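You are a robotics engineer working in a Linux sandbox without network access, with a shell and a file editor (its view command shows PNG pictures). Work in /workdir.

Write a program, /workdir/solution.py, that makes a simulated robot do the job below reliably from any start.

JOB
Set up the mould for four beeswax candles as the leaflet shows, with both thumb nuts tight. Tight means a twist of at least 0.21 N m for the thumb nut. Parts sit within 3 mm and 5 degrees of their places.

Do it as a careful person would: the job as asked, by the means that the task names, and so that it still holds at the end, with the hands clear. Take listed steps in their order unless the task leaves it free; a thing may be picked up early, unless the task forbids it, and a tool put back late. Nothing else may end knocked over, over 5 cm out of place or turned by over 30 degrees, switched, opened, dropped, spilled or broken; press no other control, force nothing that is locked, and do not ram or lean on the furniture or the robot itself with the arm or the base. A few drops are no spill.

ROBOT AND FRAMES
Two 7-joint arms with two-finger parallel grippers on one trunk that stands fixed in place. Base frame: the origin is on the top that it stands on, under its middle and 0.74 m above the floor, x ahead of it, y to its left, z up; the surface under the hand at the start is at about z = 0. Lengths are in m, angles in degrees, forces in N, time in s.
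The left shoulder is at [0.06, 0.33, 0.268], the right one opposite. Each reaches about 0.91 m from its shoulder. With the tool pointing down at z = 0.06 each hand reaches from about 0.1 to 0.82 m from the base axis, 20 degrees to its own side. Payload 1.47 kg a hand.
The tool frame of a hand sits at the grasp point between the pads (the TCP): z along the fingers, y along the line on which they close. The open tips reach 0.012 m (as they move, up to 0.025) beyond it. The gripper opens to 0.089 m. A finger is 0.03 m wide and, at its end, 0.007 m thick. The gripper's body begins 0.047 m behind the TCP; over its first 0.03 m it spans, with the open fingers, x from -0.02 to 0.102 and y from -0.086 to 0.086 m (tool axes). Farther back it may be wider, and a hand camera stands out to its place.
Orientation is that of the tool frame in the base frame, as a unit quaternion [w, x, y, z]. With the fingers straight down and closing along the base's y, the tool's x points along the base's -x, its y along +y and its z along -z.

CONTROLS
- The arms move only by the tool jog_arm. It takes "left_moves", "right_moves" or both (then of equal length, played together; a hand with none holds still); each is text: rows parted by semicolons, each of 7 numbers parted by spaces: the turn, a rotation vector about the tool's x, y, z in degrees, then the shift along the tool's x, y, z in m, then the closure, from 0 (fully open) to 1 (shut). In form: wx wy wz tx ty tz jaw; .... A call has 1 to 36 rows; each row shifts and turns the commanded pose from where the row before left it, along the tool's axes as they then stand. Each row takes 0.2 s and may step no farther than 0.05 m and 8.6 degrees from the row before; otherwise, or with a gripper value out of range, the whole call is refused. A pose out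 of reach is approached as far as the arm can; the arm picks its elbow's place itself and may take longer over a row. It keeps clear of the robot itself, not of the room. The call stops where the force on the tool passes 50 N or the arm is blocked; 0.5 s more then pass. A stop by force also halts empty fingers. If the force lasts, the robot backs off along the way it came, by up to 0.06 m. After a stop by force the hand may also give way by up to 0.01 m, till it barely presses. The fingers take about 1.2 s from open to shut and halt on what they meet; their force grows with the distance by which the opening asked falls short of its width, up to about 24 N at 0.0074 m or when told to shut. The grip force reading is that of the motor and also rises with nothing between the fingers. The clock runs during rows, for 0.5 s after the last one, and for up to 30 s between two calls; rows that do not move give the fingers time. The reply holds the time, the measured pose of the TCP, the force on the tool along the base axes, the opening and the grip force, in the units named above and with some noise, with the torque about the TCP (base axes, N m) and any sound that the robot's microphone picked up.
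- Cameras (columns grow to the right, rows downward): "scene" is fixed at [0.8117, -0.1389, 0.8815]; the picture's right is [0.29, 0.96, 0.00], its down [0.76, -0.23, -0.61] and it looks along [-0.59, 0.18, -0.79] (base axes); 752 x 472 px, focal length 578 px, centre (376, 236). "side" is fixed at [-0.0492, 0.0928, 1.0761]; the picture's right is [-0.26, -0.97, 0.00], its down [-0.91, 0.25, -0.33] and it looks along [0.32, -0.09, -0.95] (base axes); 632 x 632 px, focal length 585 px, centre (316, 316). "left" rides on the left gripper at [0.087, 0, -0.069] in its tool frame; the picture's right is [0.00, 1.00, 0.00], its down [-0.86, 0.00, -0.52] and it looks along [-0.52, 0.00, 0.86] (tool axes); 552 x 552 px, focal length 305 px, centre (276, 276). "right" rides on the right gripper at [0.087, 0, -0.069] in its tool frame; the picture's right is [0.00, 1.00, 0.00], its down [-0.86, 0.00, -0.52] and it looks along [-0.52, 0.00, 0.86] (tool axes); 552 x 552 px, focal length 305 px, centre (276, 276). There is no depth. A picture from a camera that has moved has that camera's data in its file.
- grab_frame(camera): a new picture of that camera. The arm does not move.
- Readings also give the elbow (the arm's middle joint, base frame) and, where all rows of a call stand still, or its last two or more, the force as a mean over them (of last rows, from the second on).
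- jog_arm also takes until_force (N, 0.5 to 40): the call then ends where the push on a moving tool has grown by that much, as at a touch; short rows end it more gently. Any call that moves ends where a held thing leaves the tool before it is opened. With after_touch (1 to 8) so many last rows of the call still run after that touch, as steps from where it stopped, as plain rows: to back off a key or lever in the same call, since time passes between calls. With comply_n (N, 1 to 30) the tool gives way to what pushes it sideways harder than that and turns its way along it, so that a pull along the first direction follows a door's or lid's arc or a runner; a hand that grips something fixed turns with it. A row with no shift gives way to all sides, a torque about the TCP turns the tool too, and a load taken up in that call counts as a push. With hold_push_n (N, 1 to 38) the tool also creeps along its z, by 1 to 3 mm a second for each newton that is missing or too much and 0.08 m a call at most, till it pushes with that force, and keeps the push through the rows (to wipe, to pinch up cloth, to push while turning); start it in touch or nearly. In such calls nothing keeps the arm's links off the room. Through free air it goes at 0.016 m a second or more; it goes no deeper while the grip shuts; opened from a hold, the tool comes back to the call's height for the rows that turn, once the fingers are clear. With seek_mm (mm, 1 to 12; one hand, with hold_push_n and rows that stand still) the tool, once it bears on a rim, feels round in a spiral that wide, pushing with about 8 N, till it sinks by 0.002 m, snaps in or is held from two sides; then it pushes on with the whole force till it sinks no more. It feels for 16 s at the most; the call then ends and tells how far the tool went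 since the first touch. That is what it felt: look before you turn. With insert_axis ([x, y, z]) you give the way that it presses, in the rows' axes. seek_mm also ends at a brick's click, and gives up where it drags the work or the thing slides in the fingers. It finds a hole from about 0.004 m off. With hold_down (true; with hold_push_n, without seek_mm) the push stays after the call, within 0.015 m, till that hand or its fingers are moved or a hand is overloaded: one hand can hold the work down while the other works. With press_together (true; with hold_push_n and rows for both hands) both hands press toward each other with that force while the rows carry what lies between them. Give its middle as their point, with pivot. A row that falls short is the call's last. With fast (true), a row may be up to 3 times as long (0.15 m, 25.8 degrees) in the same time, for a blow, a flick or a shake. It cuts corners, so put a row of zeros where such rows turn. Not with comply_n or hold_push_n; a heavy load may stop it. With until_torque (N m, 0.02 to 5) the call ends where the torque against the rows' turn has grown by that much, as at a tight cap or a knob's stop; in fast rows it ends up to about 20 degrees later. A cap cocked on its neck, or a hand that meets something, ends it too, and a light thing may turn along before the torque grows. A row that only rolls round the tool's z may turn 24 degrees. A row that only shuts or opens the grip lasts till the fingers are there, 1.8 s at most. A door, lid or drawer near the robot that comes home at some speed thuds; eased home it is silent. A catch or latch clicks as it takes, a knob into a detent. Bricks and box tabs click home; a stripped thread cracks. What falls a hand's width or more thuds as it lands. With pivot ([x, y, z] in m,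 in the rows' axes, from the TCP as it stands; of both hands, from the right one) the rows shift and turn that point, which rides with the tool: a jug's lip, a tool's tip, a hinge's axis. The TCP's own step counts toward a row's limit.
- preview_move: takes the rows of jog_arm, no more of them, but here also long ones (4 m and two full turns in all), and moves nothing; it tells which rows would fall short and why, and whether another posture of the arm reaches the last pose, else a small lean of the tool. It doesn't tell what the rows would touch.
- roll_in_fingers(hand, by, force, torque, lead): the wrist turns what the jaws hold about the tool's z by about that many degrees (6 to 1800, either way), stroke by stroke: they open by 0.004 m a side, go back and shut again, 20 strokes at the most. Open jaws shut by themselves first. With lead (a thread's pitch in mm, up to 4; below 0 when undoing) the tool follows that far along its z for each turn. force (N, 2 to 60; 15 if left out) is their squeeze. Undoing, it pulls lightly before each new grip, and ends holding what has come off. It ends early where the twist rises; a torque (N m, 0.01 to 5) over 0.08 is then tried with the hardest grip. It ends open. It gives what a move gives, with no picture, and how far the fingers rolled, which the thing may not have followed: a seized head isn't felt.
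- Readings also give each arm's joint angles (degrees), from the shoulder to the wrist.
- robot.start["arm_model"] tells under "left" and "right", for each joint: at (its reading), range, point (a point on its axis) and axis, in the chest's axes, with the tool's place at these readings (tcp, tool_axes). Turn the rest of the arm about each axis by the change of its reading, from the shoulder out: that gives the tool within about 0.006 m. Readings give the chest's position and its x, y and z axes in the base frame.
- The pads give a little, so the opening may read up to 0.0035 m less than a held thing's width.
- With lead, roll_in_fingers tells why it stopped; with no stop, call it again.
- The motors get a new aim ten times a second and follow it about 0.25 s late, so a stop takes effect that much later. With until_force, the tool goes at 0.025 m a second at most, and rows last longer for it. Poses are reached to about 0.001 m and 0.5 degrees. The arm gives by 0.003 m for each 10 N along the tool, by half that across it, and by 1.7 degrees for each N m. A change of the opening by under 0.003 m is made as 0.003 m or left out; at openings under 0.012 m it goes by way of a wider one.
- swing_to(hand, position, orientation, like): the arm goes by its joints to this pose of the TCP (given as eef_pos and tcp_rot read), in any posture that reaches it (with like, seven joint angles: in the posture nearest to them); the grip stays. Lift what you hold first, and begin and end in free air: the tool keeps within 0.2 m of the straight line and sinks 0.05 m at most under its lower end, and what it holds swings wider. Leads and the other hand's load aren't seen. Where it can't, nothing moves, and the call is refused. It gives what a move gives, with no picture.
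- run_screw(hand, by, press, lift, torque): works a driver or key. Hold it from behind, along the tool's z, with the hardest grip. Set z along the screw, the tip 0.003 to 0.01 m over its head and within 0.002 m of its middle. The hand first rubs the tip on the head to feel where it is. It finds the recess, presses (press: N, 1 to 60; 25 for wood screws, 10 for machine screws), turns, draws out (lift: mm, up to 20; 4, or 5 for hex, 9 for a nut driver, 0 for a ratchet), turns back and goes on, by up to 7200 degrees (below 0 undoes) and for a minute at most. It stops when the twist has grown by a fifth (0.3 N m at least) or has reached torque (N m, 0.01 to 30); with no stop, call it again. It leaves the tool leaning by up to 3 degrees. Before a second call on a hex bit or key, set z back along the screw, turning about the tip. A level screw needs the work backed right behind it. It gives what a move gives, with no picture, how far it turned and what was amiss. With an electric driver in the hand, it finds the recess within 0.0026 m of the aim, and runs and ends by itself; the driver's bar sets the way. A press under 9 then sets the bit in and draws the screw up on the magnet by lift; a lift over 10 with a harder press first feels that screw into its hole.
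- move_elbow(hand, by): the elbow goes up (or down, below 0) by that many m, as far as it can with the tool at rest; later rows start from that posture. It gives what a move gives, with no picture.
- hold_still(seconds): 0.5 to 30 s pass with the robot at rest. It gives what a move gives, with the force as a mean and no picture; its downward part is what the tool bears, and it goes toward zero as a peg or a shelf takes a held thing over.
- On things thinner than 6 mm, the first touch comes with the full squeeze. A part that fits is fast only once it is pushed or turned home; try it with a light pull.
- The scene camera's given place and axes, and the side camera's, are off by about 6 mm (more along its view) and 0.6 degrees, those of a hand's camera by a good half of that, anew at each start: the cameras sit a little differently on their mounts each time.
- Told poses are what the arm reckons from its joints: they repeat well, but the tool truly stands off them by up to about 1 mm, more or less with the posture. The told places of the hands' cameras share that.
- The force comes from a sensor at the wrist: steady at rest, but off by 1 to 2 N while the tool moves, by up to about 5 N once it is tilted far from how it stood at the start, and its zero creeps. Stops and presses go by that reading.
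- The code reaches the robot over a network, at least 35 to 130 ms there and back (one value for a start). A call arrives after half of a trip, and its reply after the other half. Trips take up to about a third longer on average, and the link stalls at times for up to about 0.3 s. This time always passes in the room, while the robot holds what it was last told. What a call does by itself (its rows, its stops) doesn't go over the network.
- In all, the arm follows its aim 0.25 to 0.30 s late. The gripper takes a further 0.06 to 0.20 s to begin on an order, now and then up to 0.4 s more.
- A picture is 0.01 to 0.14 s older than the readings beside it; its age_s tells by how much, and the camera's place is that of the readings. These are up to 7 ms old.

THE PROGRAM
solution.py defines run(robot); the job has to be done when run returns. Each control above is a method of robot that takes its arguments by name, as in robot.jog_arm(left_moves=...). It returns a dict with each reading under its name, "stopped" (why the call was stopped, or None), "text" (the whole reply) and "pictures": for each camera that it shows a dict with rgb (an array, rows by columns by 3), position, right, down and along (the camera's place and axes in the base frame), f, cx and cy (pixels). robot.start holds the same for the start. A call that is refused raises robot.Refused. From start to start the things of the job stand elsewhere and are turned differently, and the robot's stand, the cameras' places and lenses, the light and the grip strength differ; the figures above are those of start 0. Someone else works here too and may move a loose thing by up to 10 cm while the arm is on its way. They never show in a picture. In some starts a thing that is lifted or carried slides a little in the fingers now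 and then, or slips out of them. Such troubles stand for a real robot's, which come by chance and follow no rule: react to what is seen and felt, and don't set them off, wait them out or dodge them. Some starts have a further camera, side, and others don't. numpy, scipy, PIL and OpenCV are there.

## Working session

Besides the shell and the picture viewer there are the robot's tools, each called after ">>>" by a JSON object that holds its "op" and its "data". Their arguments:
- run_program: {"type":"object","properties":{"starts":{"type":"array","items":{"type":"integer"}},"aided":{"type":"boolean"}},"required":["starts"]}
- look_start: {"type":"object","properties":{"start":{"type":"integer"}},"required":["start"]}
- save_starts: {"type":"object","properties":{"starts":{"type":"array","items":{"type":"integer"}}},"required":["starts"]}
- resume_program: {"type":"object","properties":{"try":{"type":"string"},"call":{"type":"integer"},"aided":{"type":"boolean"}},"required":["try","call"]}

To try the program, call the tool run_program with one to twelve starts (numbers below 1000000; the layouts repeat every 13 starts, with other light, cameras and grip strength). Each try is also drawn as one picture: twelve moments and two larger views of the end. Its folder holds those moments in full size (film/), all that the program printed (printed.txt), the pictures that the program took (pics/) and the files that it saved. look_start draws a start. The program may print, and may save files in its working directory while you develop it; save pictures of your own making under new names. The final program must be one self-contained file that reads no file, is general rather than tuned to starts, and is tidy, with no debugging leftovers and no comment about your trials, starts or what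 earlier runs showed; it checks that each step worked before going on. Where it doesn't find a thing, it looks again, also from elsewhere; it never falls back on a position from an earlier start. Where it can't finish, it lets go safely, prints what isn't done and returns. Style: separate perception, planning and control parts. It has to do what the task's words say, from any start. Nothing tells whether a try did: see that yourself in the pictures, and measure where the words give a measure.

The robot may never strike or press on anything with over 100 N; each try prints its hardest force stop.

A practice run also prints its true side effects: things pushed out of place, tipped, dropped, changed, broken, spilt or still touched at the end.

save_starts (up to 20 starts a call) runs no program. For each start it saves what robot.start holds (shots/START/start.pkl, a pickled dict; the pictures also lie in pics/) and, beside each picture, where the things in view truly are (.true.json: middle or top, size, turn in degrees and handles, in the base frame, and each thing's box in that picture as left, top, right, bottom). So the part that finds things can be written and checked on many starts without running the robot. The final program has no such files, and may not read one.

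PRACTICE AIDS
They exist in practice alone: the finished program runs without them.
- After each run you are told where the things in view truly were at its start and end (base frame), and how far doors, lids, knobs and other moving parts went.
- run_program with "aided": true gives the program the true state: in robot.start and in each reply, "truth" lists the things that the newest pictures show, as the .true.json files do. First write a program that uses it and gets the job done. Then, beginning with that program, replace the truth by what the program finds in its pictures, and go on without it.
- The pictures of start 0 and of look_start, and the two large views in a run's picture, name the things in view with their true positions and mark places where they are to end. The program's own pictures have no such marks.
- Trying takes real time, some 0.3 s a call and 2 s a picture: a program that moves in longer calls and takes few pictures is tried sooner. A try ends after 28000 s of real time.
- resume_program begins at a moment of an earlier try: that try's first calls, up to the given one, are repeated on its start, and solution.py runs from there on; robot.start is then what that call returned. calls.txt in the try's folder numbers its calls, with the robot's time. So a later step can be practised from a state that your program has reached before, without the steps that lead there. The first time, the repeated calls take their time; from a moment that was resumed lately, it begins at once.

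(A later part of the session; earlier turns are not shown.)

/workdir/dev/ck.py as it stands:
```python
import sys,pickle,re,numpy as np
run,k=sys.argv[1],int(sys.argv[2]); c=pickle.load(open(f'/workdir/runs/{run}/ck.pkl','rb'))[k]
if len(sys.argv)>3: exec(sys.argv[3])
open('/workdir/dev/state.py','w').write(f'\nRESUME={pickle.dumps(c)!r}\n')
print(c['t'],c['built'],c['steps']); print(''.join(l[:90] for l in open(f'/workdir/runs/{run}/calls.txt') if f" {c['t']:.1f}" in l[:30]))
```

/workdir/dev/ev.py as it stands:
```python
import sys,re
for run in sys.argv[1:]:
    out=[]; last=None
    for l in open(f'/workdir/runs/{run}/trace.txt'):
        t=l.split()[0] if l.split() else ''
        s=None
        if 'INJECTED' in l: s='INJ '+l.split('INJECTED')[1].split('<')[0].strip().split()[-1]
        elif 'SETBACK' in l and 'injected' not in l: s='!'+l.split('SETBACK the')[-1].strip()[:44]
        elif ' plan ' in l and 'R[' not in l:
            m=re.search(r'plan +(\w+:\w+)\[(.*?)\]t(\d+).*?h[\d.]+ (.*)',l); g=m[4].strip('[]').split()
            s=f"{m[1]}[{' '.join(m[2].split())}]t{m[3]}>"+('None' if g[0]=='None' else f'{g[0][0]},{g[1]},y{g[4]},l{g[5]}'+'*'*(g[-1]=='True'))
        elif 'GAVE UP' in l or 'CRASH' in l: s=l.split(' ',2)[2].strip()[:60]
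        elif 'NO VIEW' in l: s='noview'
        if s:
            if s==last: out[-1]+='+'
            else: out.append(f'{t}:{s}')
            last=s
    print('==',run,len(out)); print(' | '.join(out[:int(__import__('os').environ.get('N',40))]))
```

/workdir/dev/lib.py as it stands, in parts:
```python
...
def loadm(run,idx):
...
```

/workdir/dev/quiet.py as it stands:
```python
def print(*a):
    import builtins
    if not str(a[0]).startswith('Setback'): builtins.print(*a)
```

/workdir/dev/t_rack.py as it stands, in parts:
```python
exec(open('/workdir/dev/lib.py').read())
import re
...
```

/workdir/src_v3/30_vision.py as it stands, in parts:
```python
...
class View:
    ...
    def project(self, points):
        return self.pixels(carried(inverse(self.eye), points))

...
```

```bash
cd /workdir && grep -h "tighten" runs/042_start{32,41,42}/trace.txt | cut -c1-200; cat dev/build.sh
```

```text
t577 p54 tighten True 33.5 0.01 0 10 35 43
t598 p54 tighten True 54.5 0.01 0 8 16 17 18 21 24 24 28 28
t615 p54 tighten True 14 0.01 0 26 21 15 11
t631 p54 tighten True 14 0.01 0 -9 7 29 34
t626 p58 tighten True 33.5 -0.02 0 8 28 40
t656 p58 tighten True 78 -0.03 0 11 7 11 5 11 11 14 14 12 16 20 -6 8 26 17 28 23 19 14
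t675 p58 tighten True 17.5 -0.02 0 27 24 19 16 13
t692 p58 tighten True 10.5 -0.03 0 9 31 35
t580 p52 tighten False 165 0.01 0 3 -2 3 0 -2 1 -3 -3 0 8 14
t591 p52 tighten True 37 0.01 0 3 15 27 32
t626 p52 tighten True 114 0.003 0 6 11 9 4 4 1 -4 6 8 10 9 7 8 4 10 10 14 11 18 15 18 20 23 21 30 30
t643 p52 tighten True 14 0.01 0 25 21 16 12
t663 p52 tighten True 28 0.007 0 11 7 1 -3 -12 2 29 31
#!/bin/bash
# build.sh [final | extra files]
cd /workdir
if [ "$1" = final ]; then cat src/*.py | grep -v '#DEV' | sed -e :a -e '/^\n*$/{$d;N;ba' -e '}' > solution.py
else cat src/*.py "$@" dev/shim.py > solution.py; fi
python3 -c "import solution" && echo built $(wc -l < solution.py)
```

```bash
cd /workdir && dev/build.sh dev/quiet.py
```

```text
built 1928
```

>>> {"op": "run_program", "data": {"starts": [35,37,44,45,46,47,48,49,50,51,52,53]}}

```text
start 35: the program ran to its end; ended at 856 s after 639 calls; force stops 0; side effects: none; picture: runs/043_start35/film.png
truly, at the start (base frame, m): mould foot middle [0.23, 0.023, 0.063], turned -81.0 degrees; mould tube middle [0.208, -0.18, 0.048], turned -90.0 degrees; wick pin middle [0.358, -0.156, 0.065], turned -90.0 degrees; mould tube middle [0.208, -0.28, 0.048], turned -90.0 degrees; wick pin middle [0.358, -0.206, 0.065], turned -90.0 degrees; mould tube middle [0.288, -0.18, 0.048], turned -90.0 degrees; wick pin middle [0.357, -0.255, 0.065], turned -90.0 degrees; mould tube middle [0.288, -0.28, 0.048], turned -90.0 degrees; wick pin middle [0.357, -0.306, 0.065], turned -90.0 degrees; pouring pan middle [0.339, 0.333, 0.025], turned -84.0 degrees; wick bar middle [0.267, 0.325, 0.021], turned -84.0 degrees; thumb nut middle [0.202, 0.369, 0.015], turned -84.0 degrees; thumb nut middle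 [0.212, 0.27, 0.015], turned -84.0 degrees; mould leaflet middle [0.59, 0.029, 0.133], turned -87.0 degrees; mould pan board middle [0.279, 0.327, 0.008], turned -84.0 degrees; mould tube board middle [0.273, -0.23, 0.027], turned -90.0 degrees
truly, at the end (base frame, m): mould foot middle [0.23, 0.023, 0.063], turned -81.0 degrees; mould tube middle [0.233, 0.0, 0.056], turned 144.0 degrees; wick pin middle [0.241, -0.047, 0.085], turned -82.0 degrees; mould tube middle [0.241, -0.047, 0.056], turned 174.0 degrees; wick pin middle [0.233, 0.0, 0.085], turned -81.0 degrees; mould tube middle [0.218, 0.094, 0.056], turned 145.0 degrees; wick pin middle [0.225, 0.048, 0.085], turned -81.0 degrees; mould tube middle [0.225, 0.047, 0.056], turned 177.0 degrees; wick pin middle [0.217, 0.094, 0.085], turned -80.0 degrees; pouring pan middle [0.23, 0.023, 0.104], turned -80.0 degrees; wick bar middle [0.229, 0.023, 0.119], turned -81.0 degrees; thumb nut middle [0.248, -0.089, 0.107], turned -108.0 degrees; thumb nut middle [0.212, 0.136, 0.107], turned -135.0 degrees; yellow t-shirt middle [0.287, -0.485, 0.033], its own corners (two of the hem, then the upper outer ends) [[0.29, -0.551, 0.002], [0.292, -0.495, 0.001], [0.385, -0.457, 0.001], [0.209, -0.543, 0.006]], the middle of its top edge [0.293, -0.403, 0.002], 20% lying open; mould pan board middle [0.279, 0.327, 0.008], turned -84.0 degrees; mould tube board middle [0.276, -0.231, 0.027], turned -90.0 degrees
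The mould is set up.
end t 856.3

start 37: the program ran to its end; ended at 791 s after 589 calls; force stops 0; side effects: none; picture: runs/043_start37/film.png
truly, at the start (base frame, m): mould foot middle [0.218, 0.033, 0.063], turned -90.0 degrees; mould tube middle [0.211, -0.187, 0.048], turned -86.0 degrees; wick pin middle [0.358, -0.152, 0.065], turned -86.0 degrees; mould tube middle [0.218, -0.287, 0.048], turned -86.0 degrees; wick pin middle [0.362, -0.201, 0.065], turned -86.0 degrees; mould tube middle [0.29, -0.181, 0.048], turned -86.0 degrees; wick pin middle [0.365, -0.251, 0.065], turned -86.0 degrees; mould tube middle [0.298, -0.281, 0.048], turned -86.0 degrees; wick pin middle [0.37, -0.301, 0.065], turned -86.0 degrees; pouring pan middle [0.333, 0.32, 0.025], turned -90.0 degrees; wick bar middle [0.261, 0.32, 0.021], turned -90.0 degrees; thumb nut middle [0.201, 0.37, 0.015], turned -90.0 degrees; thumb nut middle [0.201, 0.27, 0.015], turned -90.0 degrees; mould leaflet middle [0.591, 0.008, 0.133], turned -90.0 degrees; mould tube board middle [0.279, -0.232, 0.027], turned -86.0 degrees; mould pan board middle [0.273, 0.32, 0.008], turned -90.0 degrees
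truly, at the end (base frame, m): mould foot middle [0.218, 0.033, 0.063], turned -90.0 degrees; mould tube middle [0.219, 0.009, 0.056], turned 140.0 degrees; wick pin middle [0.217, -0.041, 0.085], turned -79.0 degrees; mould tube middle [0.218, -0.039, 0.056], turned 168.0 degrees; wick pin middle [0.217, 0.008, 0.085], turned -81.0 degrees; mould tube middle [0.219, 0.105, 0.056], turned 152.0 degrees; wick pin middle [0.218, 0.055, 0.085], turned -80.0 degrees; mould tube middle [0.218, 0.057, 0.056], turned 172.0 degrees; wick pin middle [0.217, 0.104, 0.085], turned -74.0 degrees; pouring pan middle [0.218, 0.033, 0.104], turned -90.0 degrees; wick bar middle [0.217, 0.032, 0.119], turned -90.0 degrees; thumb nut middle [0.218, -0.081, 0.107], turned -121.0 degrees; thumb nut middle [0.218, 0.147, 0.107], turned -102.0 degrees; yellow t-shirt middle [0.287, -0.485, 0.033], its own corners (two of the hem, then the upper outer ends) [[0.29, -0.551, 0.002], [0.292, -0.495, 0.001], [0.385, -0.457, 0.001], [0.209, -0.543, 0.006]], the middle of its top edge [0.293, -0.403, 0.002], 20% lying open; mould pan board middle [0.273, 0.32, 0.008], turned -90.0 degrees; mould tube board middle [0.279, -0.232, 0.027], turned -86.0 degrees
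The mould is set up.
end t 791.2

start 44: the program ran to its end; ended at 839 s after 653 calls; force stops 0; side effects: none; picture: runs/043_start44/film.png
truly, at the start (base frame, m): mould foot middle [0.204, 0.029, 0.063], turned -91.0 degrees; mould tube middle [0.208, -0.18, 0.048], turned -90.0 degrees; wick pin middle [0.358, -0.156, 0.065], turned -90.0 degrees; mould tube middle [0.208, -0.28, 0.048], turned -90.0 degrees; wick pin middle [0.358, -0.206, 0.065], turned -90.0 degrees; mould tube middle [0.288, -0.18, 0.048], turned -90.0 degrees; wick pin middle [0.357, -0.255, 0.065], turned -90.0 degrees; mould tube middle [0.288, -0.28, 0.048], turned -90.0 degrees; wick pin middle [0.358, -0.306, 0.065], turned -90.0 degrees; pouring pan middle [0.328, 0.326, 0.025], turned -91.0 degrees; wick bar middle [0.256, 0.327, 0.021], turned -91.0 degrees; thumb nut middle [0.197, 0.377, 0.015], turned -91.0 degrees; thumb nut middle [0.196, 0.277, 0.015], turned -91.0 degrees; mould pan board middle [0.268, 0.326, 0.008], turned -91.0 degrees; mould leaflet middle [0.589, 0.037, 0.133], turned -92.0 degrees; mould tube board middle [0.273, -0.23, 0.027], turned -90.0 degrees
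truly, at the end (base frame, m): mould foot middle [0.203, 0.029, 0.063], turned -91.0 degrees; mould tube middle [0.203, 0.006, 0.056], turned 134.0 degrees; wick pin middle [0.202, -0.043, 0.085], turned -92.0 degrees; mould tube middle [0.202, -0.042, 0.056], turned 160.0 degrees; wick pin middle [0.203, 0.005, 0.085], turned -92.0 degrees; mould tube middle [0.204, 0.102, 0.056], turned 146.0 degrees; wick pin middle [0.204, 0.053, 0.085], turned -91.0 degrees; mould tube middle [0.203, 0.054, 0.056], turned 166.0 degrees; wick pin middle [0.205, 0.101, 0.085], turned -91.0 degrees; pouring pan middle [0.203, 0.03, 0.104], turned -91.0 degrees; wick bar middle [0.203, 0.029, 0.119], turned -91.0 degrees; thumb nut middle [0.201, -0.085, 0.107], turned -125.0 degrees; thumb nut middle [0.206, 0.143, 0.107], turned -103.0 degrees; yellow t-shirt middle [0.287, -0.485, 0.033], its own corners (two of the hem, then the upper outer ends) [[0.29, -0.551, 0.002], [0.292, -0.495, 0.001], [0.385, -0.457, 0.001], [0.209, -0.542, 0.006]], the middle of its top edge [0.293, -0.403, 0.002], 20% lying open; mould pan board middle [0.268, 0.326, 0.008], turned -91.0 degrees; mould tube board middle [0.274, -0.23, 0.027], turned -90.0 degrees
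The mould is set up.
end t 838.5

start 45: the program ran to its end; ended at 835 s after 620 calls; force stops 0; side effects: none; picture: runs/043_start45/film.png
truly, at the start (base frame, m): mould foot middle [0.208, 0.029, 0.063], turned -98.0 degrees; mould tube middle [0.218, -0.183, 0.048], turned -93.0 degrees; wick pin middle [0.369, -0.167, 0.065], turned -93.0 degrees; mould tube middle [0.212, -0.282, 0.048], turned -93.0 degrees; wick pin middle [0.366, -0.217, 0.065], turned -93.0 degrees; mould tube middle [0.298, -0.187, 0.048], turned -93.0 degrees; wick pin middle [0.363, -0.266, 0.065], turned -93.0 degrees; mould tube middle [0.292, -0.287, 0.048], turned -93.0 degrees; wick pin middle [0.36, -0.317, 0.065], turned -93.0 degrees; pouring pan middle [0.333, 0.32, 0.025], turned -90.0 degrees; wick bar middle [0.261, 0.32, 0.021], turned -90.0 degrees; thumb nut middle [0.201, 0.37, 0.015], turned -90.0 degrees; thumb nut middle [0.201, 0.27, 0.015], turned -90.0 degrees; mould leaflet middle [0.558, 0.004, 0.133], turned -99.0 degrees; mould tube board middle [0.28, -0.236, 0.027], turned -93.0 degrees; mould pan board middle [0.273, 0.32, 0.008], turned -90.0 degrees
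truly, at the end (base frame, m): mould foot middle [0.208, 0.029, 0.063], turned -98.0 degrees; mould tube middle [0.205, 0.005, 0.056], turned 126.0 degrees; wick pin middle [0.198, -0.043, 0.085], turned -105.0 degrees; mould tube middle [0.199, -0.042, 0.056], turned 152.0 degrees; wick pin middle [0.205, 0.004, 0.085], turned -106.0 degrees; mould tube middle [0.218, 0.1, 0.056], turned 138.0 degrees; wick pin middle [0.21, 0.052, 0.085], turned -106.0 degrees; mould tube middle [0.211, 0.053, 0.056], turned 158.0 degrees; wick pin middle [0.218, 0.1, 0.085], turned -105.0 degrees; pouring pan middle [0.208, 0.029, 0.104], turned -98.0 degrees; wick bar middle [0.208, 0.028, 0.119], turned -97.0 degrees; thumb nut middle [0.193, -0.084, 0.107], turned -131.0 degrees; thumb nut middle [0.223, 0.142, 0.107], turned -177.0 degrees; yellow t-shirt middle [0.287, -0.485, 0.033], its own corners (two of the hem, then the upper outer ends) [[0.29, -0.551, 0.002], [0.292, -0.495, 0.001], [0.385, -0.457, 0.001], [0.209, -0.543, 0.006]], the middle of its top edge [0.293, -0.403, 0.002], 20% lying open; mould pan board middle [0.273, 0.32, 0.008], turned -90.0 degrees; mould tube board middle [0.28, -0.237, 0.027], turned -93.0 degrees
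The mould is set up.
end t 834.5

start 46: the program ran to its end; ended at 780 s after 395 calls; force stops 0; side effects: none; picture: runs/043_start46/film.png
truly, at the start (base frame, m): mould foot middle [0.217, 0.025, 0.063], turned -87.0 degrees; mould tube middle [0.208, -0.18, 0.048], turned -90.0 degrees; wick pin middle [0.358, -0.156, 0.065], turned -90.0 degrees; mould tube middle [0.208, -0.28, 0.048], turned -90.0 degrees; wick pin middle [0.358, -0.206, 0.065], turned -90.0 degrees; mould tube middle [0.288, -0.18, 0.048], turned -90.0 degrees; wick pin middle [0.357, -0.255, 0.065], turned -90.0 degrees; mould tube middle [0.288, -0.28, 0.048], turned -90.0 degrees; wick pin middle [0.357, -0.306, 0.065], turned -90.0 degrees; pouring pan middle [0.336, 0.333, 0.025], turned -86.0 degrees; wick bar middle [0.264, 0.329, 0.021], turned -86.0 degrees; thumb nut middle [0.201, 0.375, 0.015], turned -86.0 degrees; thumb nut middle [0.207, 0.275, 0.015], turned -86.0 degrees; mould leaflet middle [0.577, -0.032, 0.133], turned -83.0 degrees; mould tube board middle [0.273, -0.23, 0.027], turned -90.0 degrees; mould pan board middle [0.276, 0.33, 0.008], turned -86.0 degrees
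truly, at the end (base frame, m): mould foot middle [0.218, 0.026, 0.063], turned -87.0 degrees; mould tube middle [0.22, 0.002, 0.056], turned 137.0 degrees; wick pin middle [0.358, -0.156, 0.065], turned -90.0 degrees; mould tube middle [0.222, -0.046, 0.056], turned 171.0 degrees; wick pin middle [0.358, -0.206, 0.065], turned -90.0 degrees; mould tube middle [0.216, 0.098, 0.056], turned -22.0 degrees; wick pin middle [0.359, -0.256, 0.065], turned -90.0 degrees; mould tube middle [0.218, 0.05, 0.056], turned 166.0 degrees; wick pin middle [0.357, -0.306, 0.065], turned -90.0 degrees; pouring pan middle [0.219, 0.025, 0.105], turned -88.0 degrees; wick bar middle [0.288, 0.33, 0.021], turned -72.0 degrees; thumb nut middle [0.213, 0.14, 0.115], turned -109.0 degrees; thumb nut middle [0.276, 0.25, 0.019], turned -175.0 degrees; mould tube board middle [0.273, -0.23, 0.027], turned -90.0 degrees; mould pan board middle [0.276, 0.329, 0.008], turned -86.0 degrees; yellow t-shirt middle [0.287, -0.485, 0.033], its own corners (two of the hem, then the upper outer ends) [[0.29, -0.551, 0.002], [0.292, -0.495, 0.001], [0.385, -0.457, 0.001], [0.209, -0.543, 0.006]], the middle of its top edge [0.293, -0.403, 0.002], 20% lying open
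CRASH on.py", line 336, in sample
    return cv2.remap(image, pixels[..., 0], pixels[..., 1], cv2.INTER_LINEAR)
           ~~~~~~~~~^^^^^^^^^^^^^^^^^^^^^^^^^^^^^^^^^^^^^^^^^^^^^^^^^^^^^^^^^
cv2.error: OpenCV(4.12.0) /io/opencv/modules/imgproc/src/imgwarp.cpp:1713: error: (-215:Assertion failed) dst.cols < SHRT_MAX && dst.rows < SHRT_MAX && src.cols < SHRT_MAX && src.rows < SHRT_MAX in function 'remap'


end t 779.6

start 47: the program ran to its end; ended at 786 s after 590 calls; force stops 0; side effects: none; picture: runs/043_start47/film.png
truly, at the start (base frame, m): mould foot middle [0.217, 0.024, 0.063], turned -89.0 degrees; mould tube middle [0.208, -0.18, 0.048], turned -90.0 degrees; wick pin middle [0.358, -0.156, 0.065], turned -90.0 degrees; mould tube middle [0.208, -0.28, 0.048], turned -90.0 degrees; wick pin middle [0.358, -0.206, 0.065], turned -90.0 degrees; mould tube middle [0.288, -0.18, 0.048], turned -90.0 degrees; wick pin middle [0.357, -0.255, 0.065], turned -90.0 degrees; mould tube middle [0.288, -0.28, 0.048], turned -90.0 degrees; wick pin middle [0.357, -0.306, 0.065], turned -90.0 degrees; pouring pan middle [0.34, 0.318, 0.025], turned -89.0 degrees; wick bar middle [0.268, 0.317, 0.021], turned -89.0 degrees; thumb nut middle [0.208, 0.367, 0.015], turned -89.0 degrees; thumb nut middle [0.209, 0.267, 0.015], turned -89.0 degrees; mould pan board middle [0.28, 0.318, 0.008], turned -89.0 degrees; mould tube board middle [0.273, -0.23, 0.027], turned -90.0 degrees; mould leaflet middle [0.582, -0.058, 0.133], turned -82.0 degrees
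truly, at the end (base frame, m): mould foot middle [0.217, 0.024, 0.063], turned -90.0 degrees; mould tube middle [0.218, 0.0, 0.056], turned 135.0 degrees; wick pin middle [0.217, -0.048, 0.085], turned -90.0 degrees; mould tube middle [0.217, -0.048, 0.056], turned 163.0 degrees; wick pin middle [0.217, 0.0, 0.085], turned -90.0 degrees; mould tube middle [0.216, 0.096, 0.056], turned 146.0 degrees; wick pin middle [0.216, 0.048, 0.085], turned -90.0 degrees; mould tube middle [0.217, 0.048, 0.056], turned 166.0 degrees; wick pin middle [0.215, 0.095, 0.085], turned -89.0 degrees; pouring pan middle [0.217, 0.025, 0.104], turned -90.0 degrees; wick bar middle [0.217, 0.024, 0.119], turned -90.0 degrees; thumb nut middle [0.218, -0.09, 0.107], turned -121.0 degrees; thumb nut middle [0.217, 0.138, 0.107], turned -104.0 degrees; yellow t-shirt middle [0.287, -0.485, 0.033], its own corners (two of the hem, then the upper outer ends) [[0.29, -0.551, 0.002], [0.292, -0.495, 0.001], [0.385, -0.457, 0.001], [0.209, -0.543, 0.006]], the middle of its top edge [0.293, -0.403, 0.002], 20% lying open; mould pan board middle [0.28, 0.318, 0.008], turned -89.0 degrees; mould tube board middle [0.272, -0.23, 0.027], turned -90.0 degrees
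The mould is set up.
end t 786.2

start 48: the program ran to its end; ended at 911 s after 660 calls; force stops 0; side effects: none; picture: runs/043_start48/film.png
truly, at the start (base frame, m): mould foot middle [0.23, 0.023, 0.063], turned -81.0 degrees; mould tube middle [0.208, -0.18, 0.048], turned -90.0 degrees; wick pin middle [0.358, -0.156, 0.065], turned -90.0 degrees; mould tube middle [0.208, -0.28, 0.048], turned -90.0 degrees; wick pin middle [0.358, -0.206, 0.065], turned -90.0 degrees; mould tube middle [0.288, -0.18, 0.048], turned -90.0 degrees; wick pin middle [0.357, -0.255, 0.065], turned -90.0 degrees; mould tube middle [0.288, -0.28, 0.048], turned -90.0 degrees; wick pin middle [0.357, -0.306, 0.065], turned -90.0 degrees; pouring pan middle [0.339, 0.333, 0.025], turned -84.0 degrees; wick bar middle [0.267, 0.325, 0.021], turned -84.0 degrees; thumb nut middle [0.202, 0.369, 0.015], turned -84.0 degrees; thumb nut middle [0.212, 0.27, 0.015], turned -84.0 degrees; mould leaflet middle [0.59, 0.029, 0.133], turned -87.0 degrees; mould tube board middle [0.273, -0.23, 0.027], turned -90.0 degrees; mould pan board middle [0.279, 0.327, 0.008], turned -84.0 degrees
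truly, at the end (base frame, m): mould foot middle [0.23, 0.023, 0.063], turned -81.0 degrees; mould tube middle [0.233, -0.001, 0.056], turned -67.0 degrees; wick pin middle [0.242, -0.048, 0.085], turned -81.0 degrees; mould tube middle [0.241, -0.048, 0.056], turned 171.0 degrees; wick pin middle [0.234, -0.001, 0.085], turned -92.0 degrees; mould tube middle [0.217, 0.094, 0.056], turned 156.0 degrees; wick pin middle [0.226, 0.047, 0.085], turned -81.0 degrees; mould tube middle [0.225, 0.047, 0.056], turned 174.0 degrees; wick pin middle [0.218, 0.094, 0.085], turned -81.0 degrees; pouring pan middle [0.229, 0.023, 0.104], turned -81.0 degrees; wick bar middle [0.23, 0.023, 0.119], turned -80.0 degrees; thumb nut middle [0.248, -0.089, 0.107], turned -111.0 degrees; thumb nut middle [0.211, 0.136, 0.107], turned -102.0 degrees; yellow t-shirt middle [0.287, -0.485, 0.033], its own corners (two of the hem, then the upper outer ends) [[0.29, -0.551, 0.002], [0.292, -0.495, 0.001], [0.385, -0.457, 0.001], [0.209, -0.543, 0.006]], the middle of its top edge [0.293, -0.403, 0.002], 20% lying open; mould pan board middle [0.279, 0.327, 0.008], turned -84.0 degrees; mould tube board middle [0.273, -0.23, 0.027], turned -90.0 degrees
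The mould is set up.
end t 911.0

start 49: the program ran to its end; ended at 907 s after 659 calls; force stops 0; side effects: none; picture: runs/043_start49/film.png
truly, at the start (base frame, m): mould foot middle [0.229, 0.02, 0.063], turned -92.0 degrees; mould tube middle [0.208, -0.18, 0.048], turned -90.0 degrees; wick pin middle [0.358, -0.156, 0.065], turned -90.0 degrees; mould tube middle [0.208, -0.28, 0.048], turned -90.0 degrees; wick pin middle [0.358, -0.206, 0.065], turned -90.0 degrees; mould tube middle [0.288, -0.18, 0.048], turned -90.0 degrees; wick pin middle [0.357, -0.255, 0.065], turned -90.0 degrees; mould tube middle [0.288, -0.28, 0.048], turned -90.0 degrees; wick pin middle [0.357, -0.306, 0.065], turned -90.0 degrees; pouring pan middle [0.342, 0.337, 0.025], turned -86.0 degrees; wick bar middle [0.27, 0.332, 0.021], turned -86.0 degrees; thumb nut middle [0.206, 0.377, 0.015], turned -86.0 degrees; thumb nut middle [0.214, 0.277, 0.015], turned -86.0 degrees; mould leaflet middle [0.601, 0.128, 0.133], turned -89.0 degrees; mould pan board middle [0.282, 0.333, 0.008], turned -86.0 degrees; mould tube board middle [0.273, -0.23, 0.027], turned -90.0 degrees
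truly, at the end (base frame, m): mould foot middle [0.229, 0.02, 0.063], turned -92.0 degrees; mould tube middle [0.229, -0.003, 0.056], turned 133.0 degrees; wick pin middle [0.227, -0.051, 0.085], turned -93.0 degrees; mould tube middle [0.228, -0.052, 0.056], turned 160.0 degrees; wick pin middle [0.229, -0.003, 0.085], turned -92.0 degrees; mould tube middle [0.232, 0.093, 0.056], turned 144.0 degrees; wick pin middle [0.23, 0.046, 0.085], turned -91.0 degrees; mould tube middle [0.23, 0.045, 0.056], turned 163.0 degrees; wick pin middle [0.231, 0.093, 0.085], turned 19.0 degrees; pouring pan middle [0.229, 0.021, 0.104], turned -92.0 degrees; wick bar middle [0.229, 0.021, 0.119], turned -92.0 degrees; thumb nut middle [0.226, -0.094, 0.107], turned -126.0 degrees; thumb nut middle [0.233, 0.134, 0.107], turned -100.0 degrees; yellow t-shirt middle [0.287, -0.485, 0.033], its own corners (two of the hem, then the upper outer ends) [[0.29, -0.551, 0.002], [0.292, -0.495, 0.001], [0.385, -0.457, 0.001], [0.209, -0.543, 0.006]], the middle of its top edge [0.293, -0.403, 0.002], 20% lying open; mould pan board middle [0.282, 0.333, 0.008], turned -86.0 degrees; mould tube board middle [0.272, -0.231, 0.027], turned -90.0 degrees
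The mould is set up.
end t 906.6

start 50: the program ran to its end; ended at 839 s after 600 calls; force stops 0; side effects: none; picture: runs/043_start50/film.png
truly, at the start (base frame, m): mould foot middle [0.218, 0.033, 0.063], turned -90.0 degrees; mould tube middle [0.211, -0.187, 0.048], turned -86.0 degrees; wick pin middle [0.358, -0.152, 0.065], turned -86.0 degrees; mould tube middle [0.218, -0.287, 0.048], turned -86.0 degrees; wick pin middle [0.362, -0.201, 0.065], turned -86.0 degrees; mould tube middle [0.29, -0.181, 0.048], turned -86.0 degrees; wick pin middle [0.365, -0.251, 0.065], turned -86.0 degrees; mould tube middle [0.298, -0.281, 0.048], turned -86.0 degrees; wick pin middle [0.37, -0.301, 0.065], turned -86.0 degrees; pouring pan middle [0.333, 0.32, 0.025], turned -90.0 degrees; wick bar middle [0.261, 0.32, 0.021], turned -90.0 degrees; thumb nut middle [0.201, 0.37, 0.015], turned -90.0 degrees; thumb nut middle [0.201, 0.27, 0.015], turned -90.0 degrees; mould tube board middle [0.279, -0.232, 0.027], turned -86.0 degrees; mould leaflet middle [0.591, 0.008, 0.133], turned -90.0 degrees; mould pan board middle [0.273, 0.32, 0.008], turned -90.0 degrees
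truly, at the end (base frame, m): mould foot middle [0.217, 0.033, 0.063], turned -90.0 degrees; mould tube middle [0.217, 0.009, 0.056], turned 141.0 degrees; wick pin middle [0.216, -0.039, 0.085], turned -81.0 degrees; mould tube middle [0.217, -0.039, 0.056], turned 169.0 degrees; wick pin middle [0.217, 0.008, 0.085], turned -81.0 degrees; mould tube middle [0.216, 0.105, 0.056], turned 160.0 degrees; wick pin middle [0.216, 0.057, 0.085], turned -81.0 degrees; mould tube middle [0.216, 0.057, 0.056], turned 173.0 degrees; wick pin middle [0.215, 0.104, 0.085], turned -80.0 degrees; pouring pan middle [0.217, 0.033, 0.104], turned -89.0 degrees; wick bar middle [0.216, 0.033, 0.119], turned -90.0 degrees; thumb nut middle [0.217, -0.081, 0.107], turned -127.0 degrees; thumb nut middle [0.217, 0.147, 0.107], turned -98.0 degrees; yellow t-shirt middle [0.287, -0.485, 0.033], its own corners (two of the hem, then the upper outer ends) [[0.29, -0.551, 0.002], [0.292, -0.495, 0.001], [0.385, -0.457, 0.001], [0.209, -0.543, 0.006]], the middle of its top edge [0.293, -0.403, 0.002], 20% lying open; mould pan board middle [0.273, 0.32, 0.008], turned -90.0 degrees; mould tube board middle [0.279, -0.232, 0.027], turned -86.0 degrees
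The mould is set up.
end t 839.1

start 51: the program ran to its end; ended at 806 s after 598 calls; force stops 0; side effects: none; picture: runs/043_start51/film.png
truly, at the start (base frame, m): mould foot middle [0.215, 0.019, 0.063], turned -86.0 degrees; mould tube middle [0.208, -0.18, 0.048], turned -90.0 degrees; wick pin middle [0.358, -0.156, 0.065], turned -90.0 degrees; mould tube middle [0.208, -0.28, 0.048], turned -90.0 degrees; wick pin middle [0.358, -0.206, 0.065], turned -90.0 degrees; mould tube middle [0.288, -0.18, 0.048], turned -90.0 degrees; wick pin middle [0.357, -0.255, 0.065], turned -90.0 degrees; mould tube middle [0.288, -0.28, 0.048], turned -90.0 degrees; wick pin middle [0.357, -0.306, 0.065], turned -90.0 degrees; pouring pan middle [0.341, 0.332, 0.025], turned -85.0 degrees; wick bar middle [0.27, 0.325, 0.021], turned -85.0 degrees; thumb nut middle [0.205, 0.37, 0.015], turned -85.0 degrees; thumb nut middle [0.214, 0.27, 0.015], turned -85.0 degrees; mould pan board middle [0.282, 0.326, 0.008], turned -85.0 degrees; mould leaflet middle [0.576, 0.018, 0.133], turned -82.0 degrees; mould tube board middle [0.273, -0.23, 0.027], turned -90.0 degrees
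truly, at the end (base frame, m): mould foot middle [0.215, 0.02, 0.063], turned -86.0 degrees; mould tube middle [0.217, -0.004, 0.056], turned 139.0 degrees; wick pin middle [0.22, -0.053, 0.085], turned -86.0 degrees; mould tube middle [0.221, -0.052, 0.056], turned 166.0 degrees; wick pin middle [0.216, -0.006, 0.085], turned -86.0 degrees; mould tube middle [0.21, 0.092, 0.056], turned 151.0 degrees; wick pin middle [0.213, 0.042, 0.085], turned -86.0 degrees; mould tube middle [0.214, 0.044, 0.056], turned 171.0 degrees; wick pin middle [0.21, 0.09, 0.085], turned -86.0 degrees; pouring pan middle [0.215, 0.02, 0.104], turned -86.0 degrees; wick bar middle [0.215, 0.019, 0.119], turned -86.0 degrees; thumb nut middle [0.223, -0.094, 0.107], turned -112.0 degrees; thumb nut middle [0.206, 0.133, 0.107], turned -97.0 degrees; yellow t-shirt middle [0.287, -0.485, 0.033], its own corners (two of the hem, then the upper outer ends) [[0.29, -0.551, 0.002], [0.292, -0.495, 0.001], [0.385, -0.457, 0.001], [0.209, -0.543, 0.006]], the middle of its top edge [0.293, -0.403, 0.002], 20% lying open; mould pan board middle [0.282, 0.326, 0.008], turned -85.0 degrees; mould tube board middle [0.273, -0.23, 0.027], turned -90.0 degrees
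The mould is set up.
end t 806.2

start 52: the program ran to its end; ended at 1120 s after 817 calls; force stops 0; side effects: none; picture: runs/043_start52/film.png
truly, at the start (base frame, m): mould foot middle [0.219, 0.024, 0.063], turned -92.0 degrees; mould tube middle [0.214, -0.189, 0.048], turned -94.0 degrees; wick pin middle [0.365, -0.177, 0.065], turned -94.0 degrees; mould tube middle [0.207, -0.289, 0.048], turned -94.0 degrees; wick pin middle [0.362, -0.226, 0.065], turned -94.0 degrees; mould tube middle [0.294, -0.195, 0.048], turned -94.0 degrees; wick pin middle [0.357, -0.276, 0.065], turned -94.0 degrees; mould tube middle [0.287, -0.295, 0.048], turned -94.0 degrees; wick pin middle [0.354, -0.326, 0.065], turned -94.0 degrees; pouring pan middle [0.343, 0.335, 0.025], turned -82.0 degrees; wick bar middle [0.272, 0.324, 0.021], turned -82.0 degrees; thumb nut middle [0.205, 0.365, 0.015], turned -82.0 degrees; thumb nut middle [0.22, 0.266, 0.015], turned -82.0 degrees; mould leaflet middle [0.579, 0.02, 0.133], turned -83.0 degrees; mould tube board middle [0.275, -0.244, 0.027], turned -94.0 degrees; mould pan board middle [0.284, 0.326, 0.008], turned -82.0 degrees
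truly, at the end (base frame, m): mould foot middle [0.219, 0.024, 0.063], turned -92.0 degrees; mould tube middle [0.219, 0.0, 0.056], turned 131.0 degrees; wick pin middle [0.215, -0.047, 0.085], turned -106.0 degrees; mould tube middle [0.217, -0.048, 0.056], turned 158.0 degrees; wick pin middle [0.217, 0.001, 0.085], turned -102.0 degrees; mould tube middle [0.222, 0.096, 0.056], turned -24.0 degrees; wick pin middle [0.219, 0.049, 0.085], turned -102.0 degrees; mould tube middle [0.221, 0.048, 0.056], turned 164.0 degrees; wick pin middle [0.22, 0.096, 0.085], turned -102.0 degrees; pouring pan middle [0.22, 0.024, 0.104], turned -92.0 degrees; wick bar middle [0.218, 0.025, 0.119], turned -92.0 degrees; thumb nut middle [0.215, -0.09, 0.107], turned -33.0 degrees; thumb nut middle [0.223, 0.138, 0.107], turned -125.0 degrees; yellow t-shirt middle [0.287, -0.485, 0.033], its own corners (two of the hem, then the upper outer ends) [[0.29, -0.551, 0.002], [0.292, -0.495, 0.001], [0.385, -0.457, 0.001], [0.209, -0.543, 0.006]], the middle of its top edge [0.293, -0.403, 0.002], 20% lying open; mould pan board middle [0.284, 0.326, 0.008], turned -82.0 degrees; mould tube board middle [0.274, -0.244, 0.027], turned -94.0 degrees
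The mould is set up.
end t 1119.7

start 53: the program ran to its end; ended at 886 s after 625 calls; force stops 0; side effects: none; picture: runs/043_start53/film.png
truly, at the start (base frame, m): mould foot middle [0.228, 0.031, 0.063], turned -93.0 degrees; mould tube middle [0.21, -0.184, 0.048], turned -95.0 degrees; wick pin middle [0.361, -0.172, 0.065], turned -95.0 degrees; mould tube middle [0.202, -0.284, 0.048], turned -95.0 degrees; wick pin middle [0.357, -0.222, 0.065], turned -95.0 degrees; mould tube middle [0.289, -0.191, 0.048], turned -95.0 degrees; wick pin middle [0.352, -0.271, 0.065], turned -95.0 degrees; mould tube middle [0.281, -0.29, 0.048], turned -95.0 degrees; wick pin middle [0.349, -0.321, 0.065], turned -95.0 degrees; pouring pan middle [0.338, 0.341, 0.025], turned -83.0 degrees; wick bar middle [0.267, 0.331, 0.021], turned -83.0 degrees; thumb nut middle [0.201, 0.373, 0.015], turned -83.0 degrees; thumb nut middle [0.214, 0.274, 0.015], turned -83.0 degrees; mould tube board middle [0.27, -0.239, 0.027], turned -95.0 degrees; mould leaflet middle [0.579, 0.012, 0.133], turned -82.0 degrees; mould pan board middle [0.279, 0.333, 0.008], turned -83.0 degrees
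truly, at the end (base frame, m): mould foot middle [0.228, 0.031, 0.063], turned -93.0 degrees; mould tube middle [0.226, 0.007, 0.056], turned 129.0 degrees; wick pin middle [0.224, -0.042, 0.085], turned -105.0 degrees; mould tube middle [0.224, -0.041, 0.056], turned 154.0 degrees; wick pin middle [0.227, 0.006, 0.085], turned -104.0 degrees; mould tube middle [0.232, 0.102, 0.056], turned 141.0 degrees; wick pin middle [0.229, 0.053, 0.085], turned -108.0 degrees; mould tube middle [0.229, 0.055, 0.056], turned 161.0 degrees; wick pin middle [0.232, 0.102, 0.085], turned -108.0 degrees; pouring pan middle [0.228, 0.032, 0.104], turned -93.0 degrees; wick bar middle [0.228, 0.03, 0.119], turned -93.0 degrees; thumb nut middle [0.221, -0.083, 0.107], turned -163.0 degrees; thumb nut middle [0.234, 0.145, 0.107], turned -102.0 degrees; yellow t-shirt middle [0.287, -0.485, 0.033], its own corners (two of the hem, then the upper outer ends) [[0.29, -0.551, 0.002], [0.292, -0.495, 0.001], [0.385, -0.457, 0.001], [0.209, -0.543, 0.006]], the middle of its top edge [0.293, -0.403, 0.002], 20% lying open; mould pan board middle [0.279, 0.333, 0.008], turned -83.0 degrees; mould tube board middle [0.27, -0.239, 0.027], turned -95.0 degrees
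The mould is set up.
end t 886.2
```

```bash
cd /workdir && N=40 python3 dev/ev.py $(ls runs | grep ^043) | cut -c1-1500; grep -A14 CRASH runs/043_start46/trace.txt | grep -v "\^\^" | cut -c1-160; for r in runs/043_*; do echo -n "$(basename $r | cut -c10-) "; awk '/ took /{p=$4} /entry True/{c[p]++} END{for(k in c) printf "%s:%d ",k,c[k]; printf "| "}' $r/trace.txt; done
```

```text
== 043_start35 4
t94:!tube is no longer where it was | t113:tube:upr[288 -181 46]t1>r,0.04,y228,l0 | t270:!thumb nut is no longer where it was | t295:nut:upr[232 217 15]t1>l,0.027,y207,l0
== 043_start37 0

== 043_start44 0

== 043_start45 3
t236:!thumb nut is no longer where it was | t259:noview | t259:nut:upr[210 214 15]t1>l,0.027,y217,l8
== 043_start46 9
t101:!tube slipped out of the fingers | t150:tube:lyi[315 -175 28]t90>r,0.08,y90,l0 | t203:tube:lyi[350 34 19]t90>l,0.04,y0,l25* | t250:tube:upr[351 36 40]t0>l,0.04,y135,l0 | t357:!tube slipped out of the fingers | t407:tube:upr[252 -266 47]t0>r,0.04,y198,l0 | t492:!thumb nut slipped out of the fingers | t579:noview++ | t780:CRASH Traceback (most recent call last):
== 043_start47 0

== 043_start48 3
t156:!tube slipped out of the fingers | t207:tube:lyi[412 46 20]t90>l,0.04,y0,l25* | t258:tube:upr[362 45 40]t0>l,0.04,y137,l0
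== 043_start49 4
t754:!wick pin slipped out of the fingers | t799:pin:lyi[330 104 8]t83>l,0.015,y0,l24* | t817:!wick pin slipped out of the fingers | t855:pin:lyi[328 85 6]t87>l,0.015,y0,l24*
== 043_start50 0

== 043_start51 0

== 043_start52 8
t96:!tube slipped out of the fingers | t143:tube:lyi[436 -81 20]t90>l,0.04,y0,l25* | t193:tube:upr[353 18 40]t0>l,0.04,y133,l0 | t372:!pouring pan did not go in | t443:!thumb nut slipped out of the fingers | t482:nut:fli[317 -22 7]t179>l,0.027,y126,l20* | t535:nut:lyi[368 16 13]t90>l,0.027,y0,l24* | t578:nut:upr[368 14 7]t0>l,0.027,y134,l0
== 043_start53 2
t674:!wick bar slipped out of the fingers | t725:bar:upr[298 301 22]t0>l,0.018,y180,l0
t780 p119 CRASH Traceback (most recent call last):
  File "solution.py", line 1924, in run
    else: j.do()
  File "solution.py", line 1852, in do
    self.steps[0][1]()
  File "solution.py", line 1776, in <lambda>
    ('put the thumb nuts on', lambda: self.fill(self.nuts)),
  File "solution.py", line 1819, in fill
    self.persist(fill_next, lambda: self.review(places))
  File "solution.py", line 1788, in persist
    return step()
35 thumb:1 | 37 thumb:1 | 44 wick:7 thumb:1 pouring:4 | 45 | 46 thumb:1 pouring:1 | 47 thumb:2 | 48 | 49 | 50 wick:3 thumb:1 | 51 | 52 wick:3 thumb:1 pouring:11 | 53 thumb:2 | 
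```

```bash
cd /workdir && sed -n '/thumb nut slipped/,$p' runs/043_start46/trace.txt | grep -v "collar\|\^\^" | cut -c1-190 | head -60; python3 dev/ck.py 043_start46 6; sed -n '/CK 4/,/CK 5/p' runs/043_start52/trace.txt | grep -v "lined" | cut -c1-100 | head -40
```

```text
t492 p73 SETBACK the thumb nut slipped out of the fingers
t499 p75 mould <-0.7 0.3 0.0|0.0 0.0 0.1> 0.79
t499 p75 seated thumb nut <1.3 1.0 -0.7|0.0 0.0 0.6> 0.07 0.04
t499 p75 seated thumb nut <-1.4 -1.3 0.2|0.0 0.0 -0.5> -0.07 0.05
t499 p75 CK 8 5
t512 p78 search thumb nut [0.27 0.27]
t512 p78 plan  nut:uprR[201 376  15]t0e0.86h1.0 [left 0.027 0.0015 0 198 8 0 False]
t523 p79 see <-1.1 -0.4 0.0|0.0 0.0 0.0> 1.02 0.77 1.02
t526 p80 see <0.1 0.0 0.0|0.0 0.0 0.0> 1.01 0.58 1
t528 p80 took thumb nut left <203.5 376.3 35.6|176.3 27.9 -12.4> 25.9 23.4
t532 p81 hold <0.6 -0.2 0.2|-0.0 -1.3 -0.0> 1.12
t532 p81 mould <0.1 -0.6 0.0|0.0 0.0 -0.1> 0.78
t534 p82 hold <0.4 -0.1 -0.1|-0.0 -0.9 -0.0> 1.13
t534 p82 mould <-0.4 0.4 0.0|0.0 0.0 0.1> 0.8
t536 p82 lined up <0.5 0.4 20.9|-0.1 -0.2 -0.1>
t537 p82 entry True <0.8 0.3 -0.8|-0.1 -0.2 -0.1>
t559 p82 down True -1 [-0.1  0.4  0.7]
t561 p83 seated thumb nut <-0.4 2.4 -0.0|0.0 0.0 0.3> 0.82 0.64
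t561 p83 CK 9 6
t574 p85 DETOUR <380.0 200.0 300.0|177.8 28.1 -0.0>
t576 p85 DETOUR <380.0 200.0 300.0|105.9 145.6 -0.0>
t579 p85 NO VIEW <264.5 396.2 190.0|105.9 145.6 -0.0> the left arm refused a move: it found no way there; nothing moved
t579 p85 closer thumb nut [0.2  0.38 0.01]
t592 p88 search thumb nut [0.24 0.38]
t607 p90 DETOUR <380.0 200.0 300.0|177.8 28.1 -0.0>
t609 p90 DETOUR <380.0 200.0 300.0|105.9 145.6 -0.0>
t612 p90 NO VIEW <264.5 396.2 190.0|105.9 145.6 -0.0> the left arm refused a move: it found no way there; nothing moved
t612 p90 closer thumb nut [0.2  0.38 0.01]
t624 p93 search thumb nut [0.24 0.39]  nut:lyi[294 259  27]t91e0.49h0.5
t640 p95 DETOUR <380.0 200.0 300.0|177.8 28.1 -0.0>
t642 p95 DETOUR <380.0 200.0 300.0|105.9 145.6 -0.0>
t645 p95 NO VIEW <264.5 396.2 190.0|105.9 145.6 -0.0> the left arm refused a move: it found no way there; nothing moved
t645 p95 closer thumb nut [0.2  0.38 0.01]
t658 p98 search thumb nut [0.25 0.36]
t675 p101 search thumb nut [0.31 0.24]
t693 p104 search thumb nut [0.47 0.39]  nut:lyi[296 261  33]t114e0.46h0.6
t711 p107 closer thumb nut [0.3  0.26 0.03]
t728 p110 search thumb nut [0.2  0.01]  nut:lyi[268 205  58]t59e0.61h0.5
t744 p113 closer thumb nut [0.27 0.21 0.06]
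t761 p116 search thumb nut [0.34 0.01]  nut:lyi[291 213  56]t114e0.45h0.4  nut:lyi[312 202 100]t88e0.32h0.5
t780 p119 CRASH Traceback (most recent call last):
  File "solution.py", line 1924, in run
    else: j.do()
  File "solution.py", line 1852, in do
    self.steps[0][1]()
  File "solution.py", line 1776, in <lambda>
    ('put the thumb nuts on', lambda: self.fill(self.nuts)),
  File "solution.py", line 1819, in fill
    self.persist(fill_next, lambda: self.review(places))
  File "solution.py", line 1788, in persist
    return step()
  File "solution.py", line 1814, in fill_next
    self.fitter.install(place)
  File "solution.py", line 1482, in install
    arm = self.holder() or self._take(self._choose(place.part))
  File "solution.py", line 1497, in _choose
    bench.look_for(part, everywhere=attempt > 1)
  File "solution.py", line 1420, in look_for
    self._search(part, spot + self.chance.uniform(-0.015, 0.015, 2), examined)
  File "solution.py", line 1447, in _search
443.7 [0, 1, 2, 3] 6
234 443.7 s jog_arm
235 443.7 s grab_frame

t284 p45 CK 4 3
t284 p45 plan tube:uprR[ 206 -289   48]t0e1.06h1.0 [right 0.04 0.058 0 195 0 0 False]
t291 p46 see <0.7 -0.2 0.0|0.0 0.0 0.0> 1.14 1 1.14
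t294 p47 see <0.0 0.1 0.0|0.0 0.0 0.0> 1.13 1 1.12
t296 p47 took tube right <206.9 -289.7 90.3|178.4 24.3 0.2> 39.1 20.9
t301 p48 hold <0.6 0.1 -0.1|-0.1 -0.5 -0.0> 1.28
t301 p48 mould <-0.2 0.2 0.0|0.0 0.0 0.2> 0.91
t304 p49 hold <0.0 -0.0 -0.0|-0.0 -0.0 -0.0> 1.25
t307 p49 entry False <-0.0 -0.2 -6.6|-0.1 0.1 -0.4>
t308 p49 down True -0.2 [-0.4 -0.5  0.3]
t311 p50 seated tube <0.2 -0.1 -0.0|0.0 0.0 -0.4> 1.27 1
t311 p50 CK 5 4
```

View /workdir/runs/043_start46/film.png

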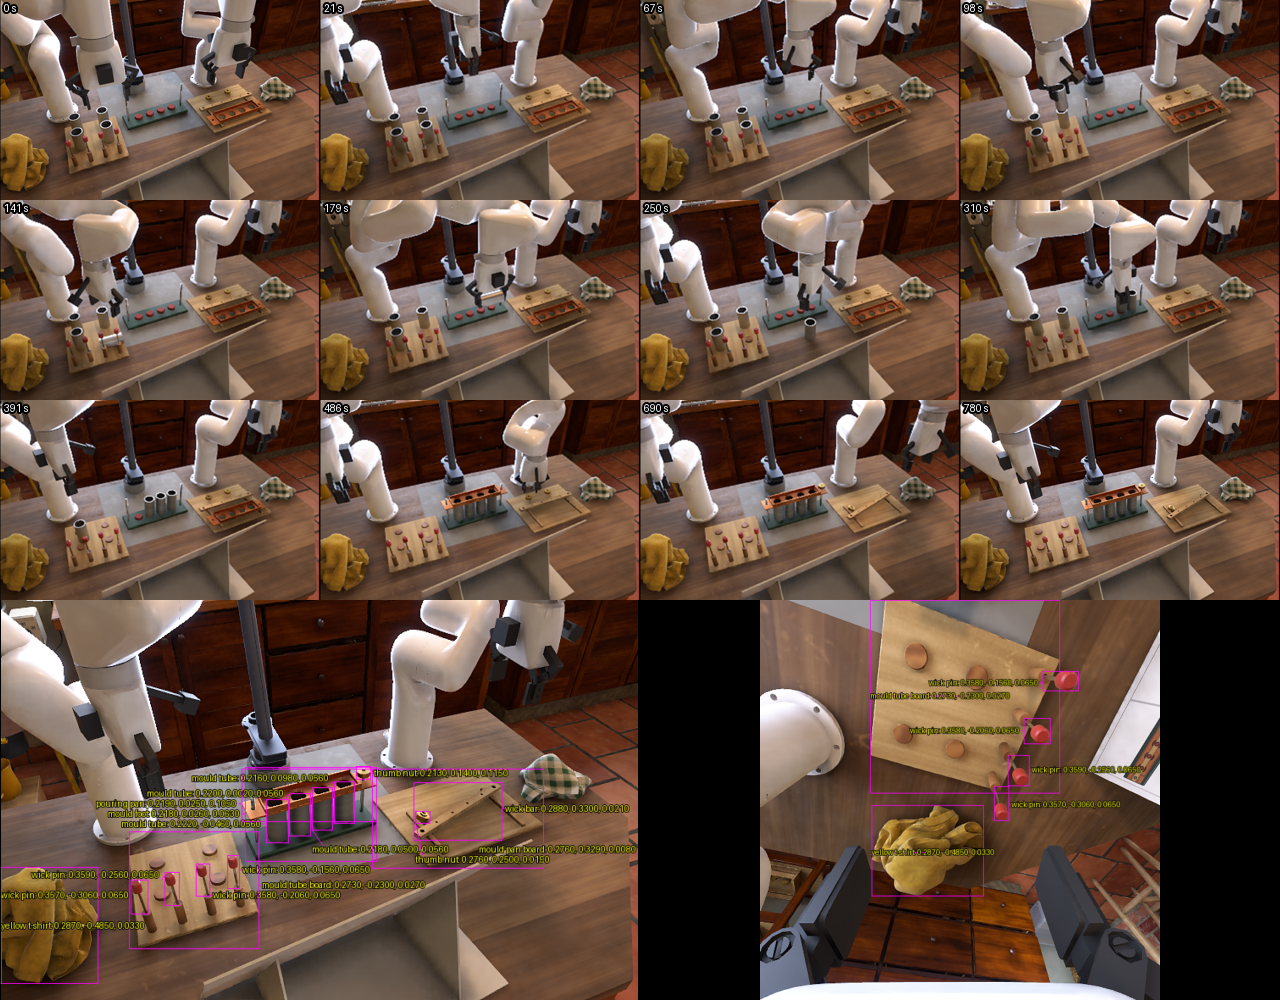

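```bash
cd /workdir && cat > /tmp/a.py <<'E'
exec(open('/workdir/dev/lib.py').read())
vs=loadm('043_start46',[76,77,78,99,100,101,105,106,107])
ims=[]
for v in vs:
    c=v.project(np.array([[0.276,0.25,0.019]]))[0]
    im=cv2.getRectSubPix(v.image[...,::-1].astype(np.uint8),(110,110),tuple(map(float,c)))
    im=cv2.resize(im,None,fx=3,fy=3,interpolation=cv2.INTER_CUBIC)[::-1,::-1].copy(); cv2.putText(im,f'{v.k} {c.round()}',(3,12),0,0.45,(0,255,0),1); ims.append(im)
cv2.imwrite('v/a.png',np.vstack([np.hstack(ims[i:i+3]) for i in (0,3,6)]))
E
python3 /tmp/a.py; cat dev/t_strays.py | head -60
```

```text
exec(open('/workdir/dev/strays.py').read())
import time
P={'tube':TUBE,'nut':NUT,'pin':PIN,'pan':PAN,'bar':BAR}
for c in cases(RUNS+['040_start25']):
    part=P[c['part'].split()[-1]]
    if c['part'].split()[-1] not in sys.argv[1:] or (c['run']=='039_start23' and c['k']>70) or (c['run']=='040_start28' and 100<c['k']<900): continue
    foot,known,built=context(c); out=[]; at=c['spot']
    for k,span in((c['k'],0.2),(c['k']+3,0.065)):
        vs=loadm(c['run'],range(k-2,k+1))
        for s,p in known+built:
            if s is part: vs=[v.without(s,p) for v in vs]
        t0=time.time(); th=find_things(ASTRAY[part],vs,at,(span,span))
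        out.append(f'{time.time()-t0:.0f}s '+' '.join(describe(t) for t in th[:2]))
        if not th: break
        at=th[0].middle
    print(c['run'],c['k'],c['what'],c['at'],*out,sep='\n   ' if 0 else ' | ')
```

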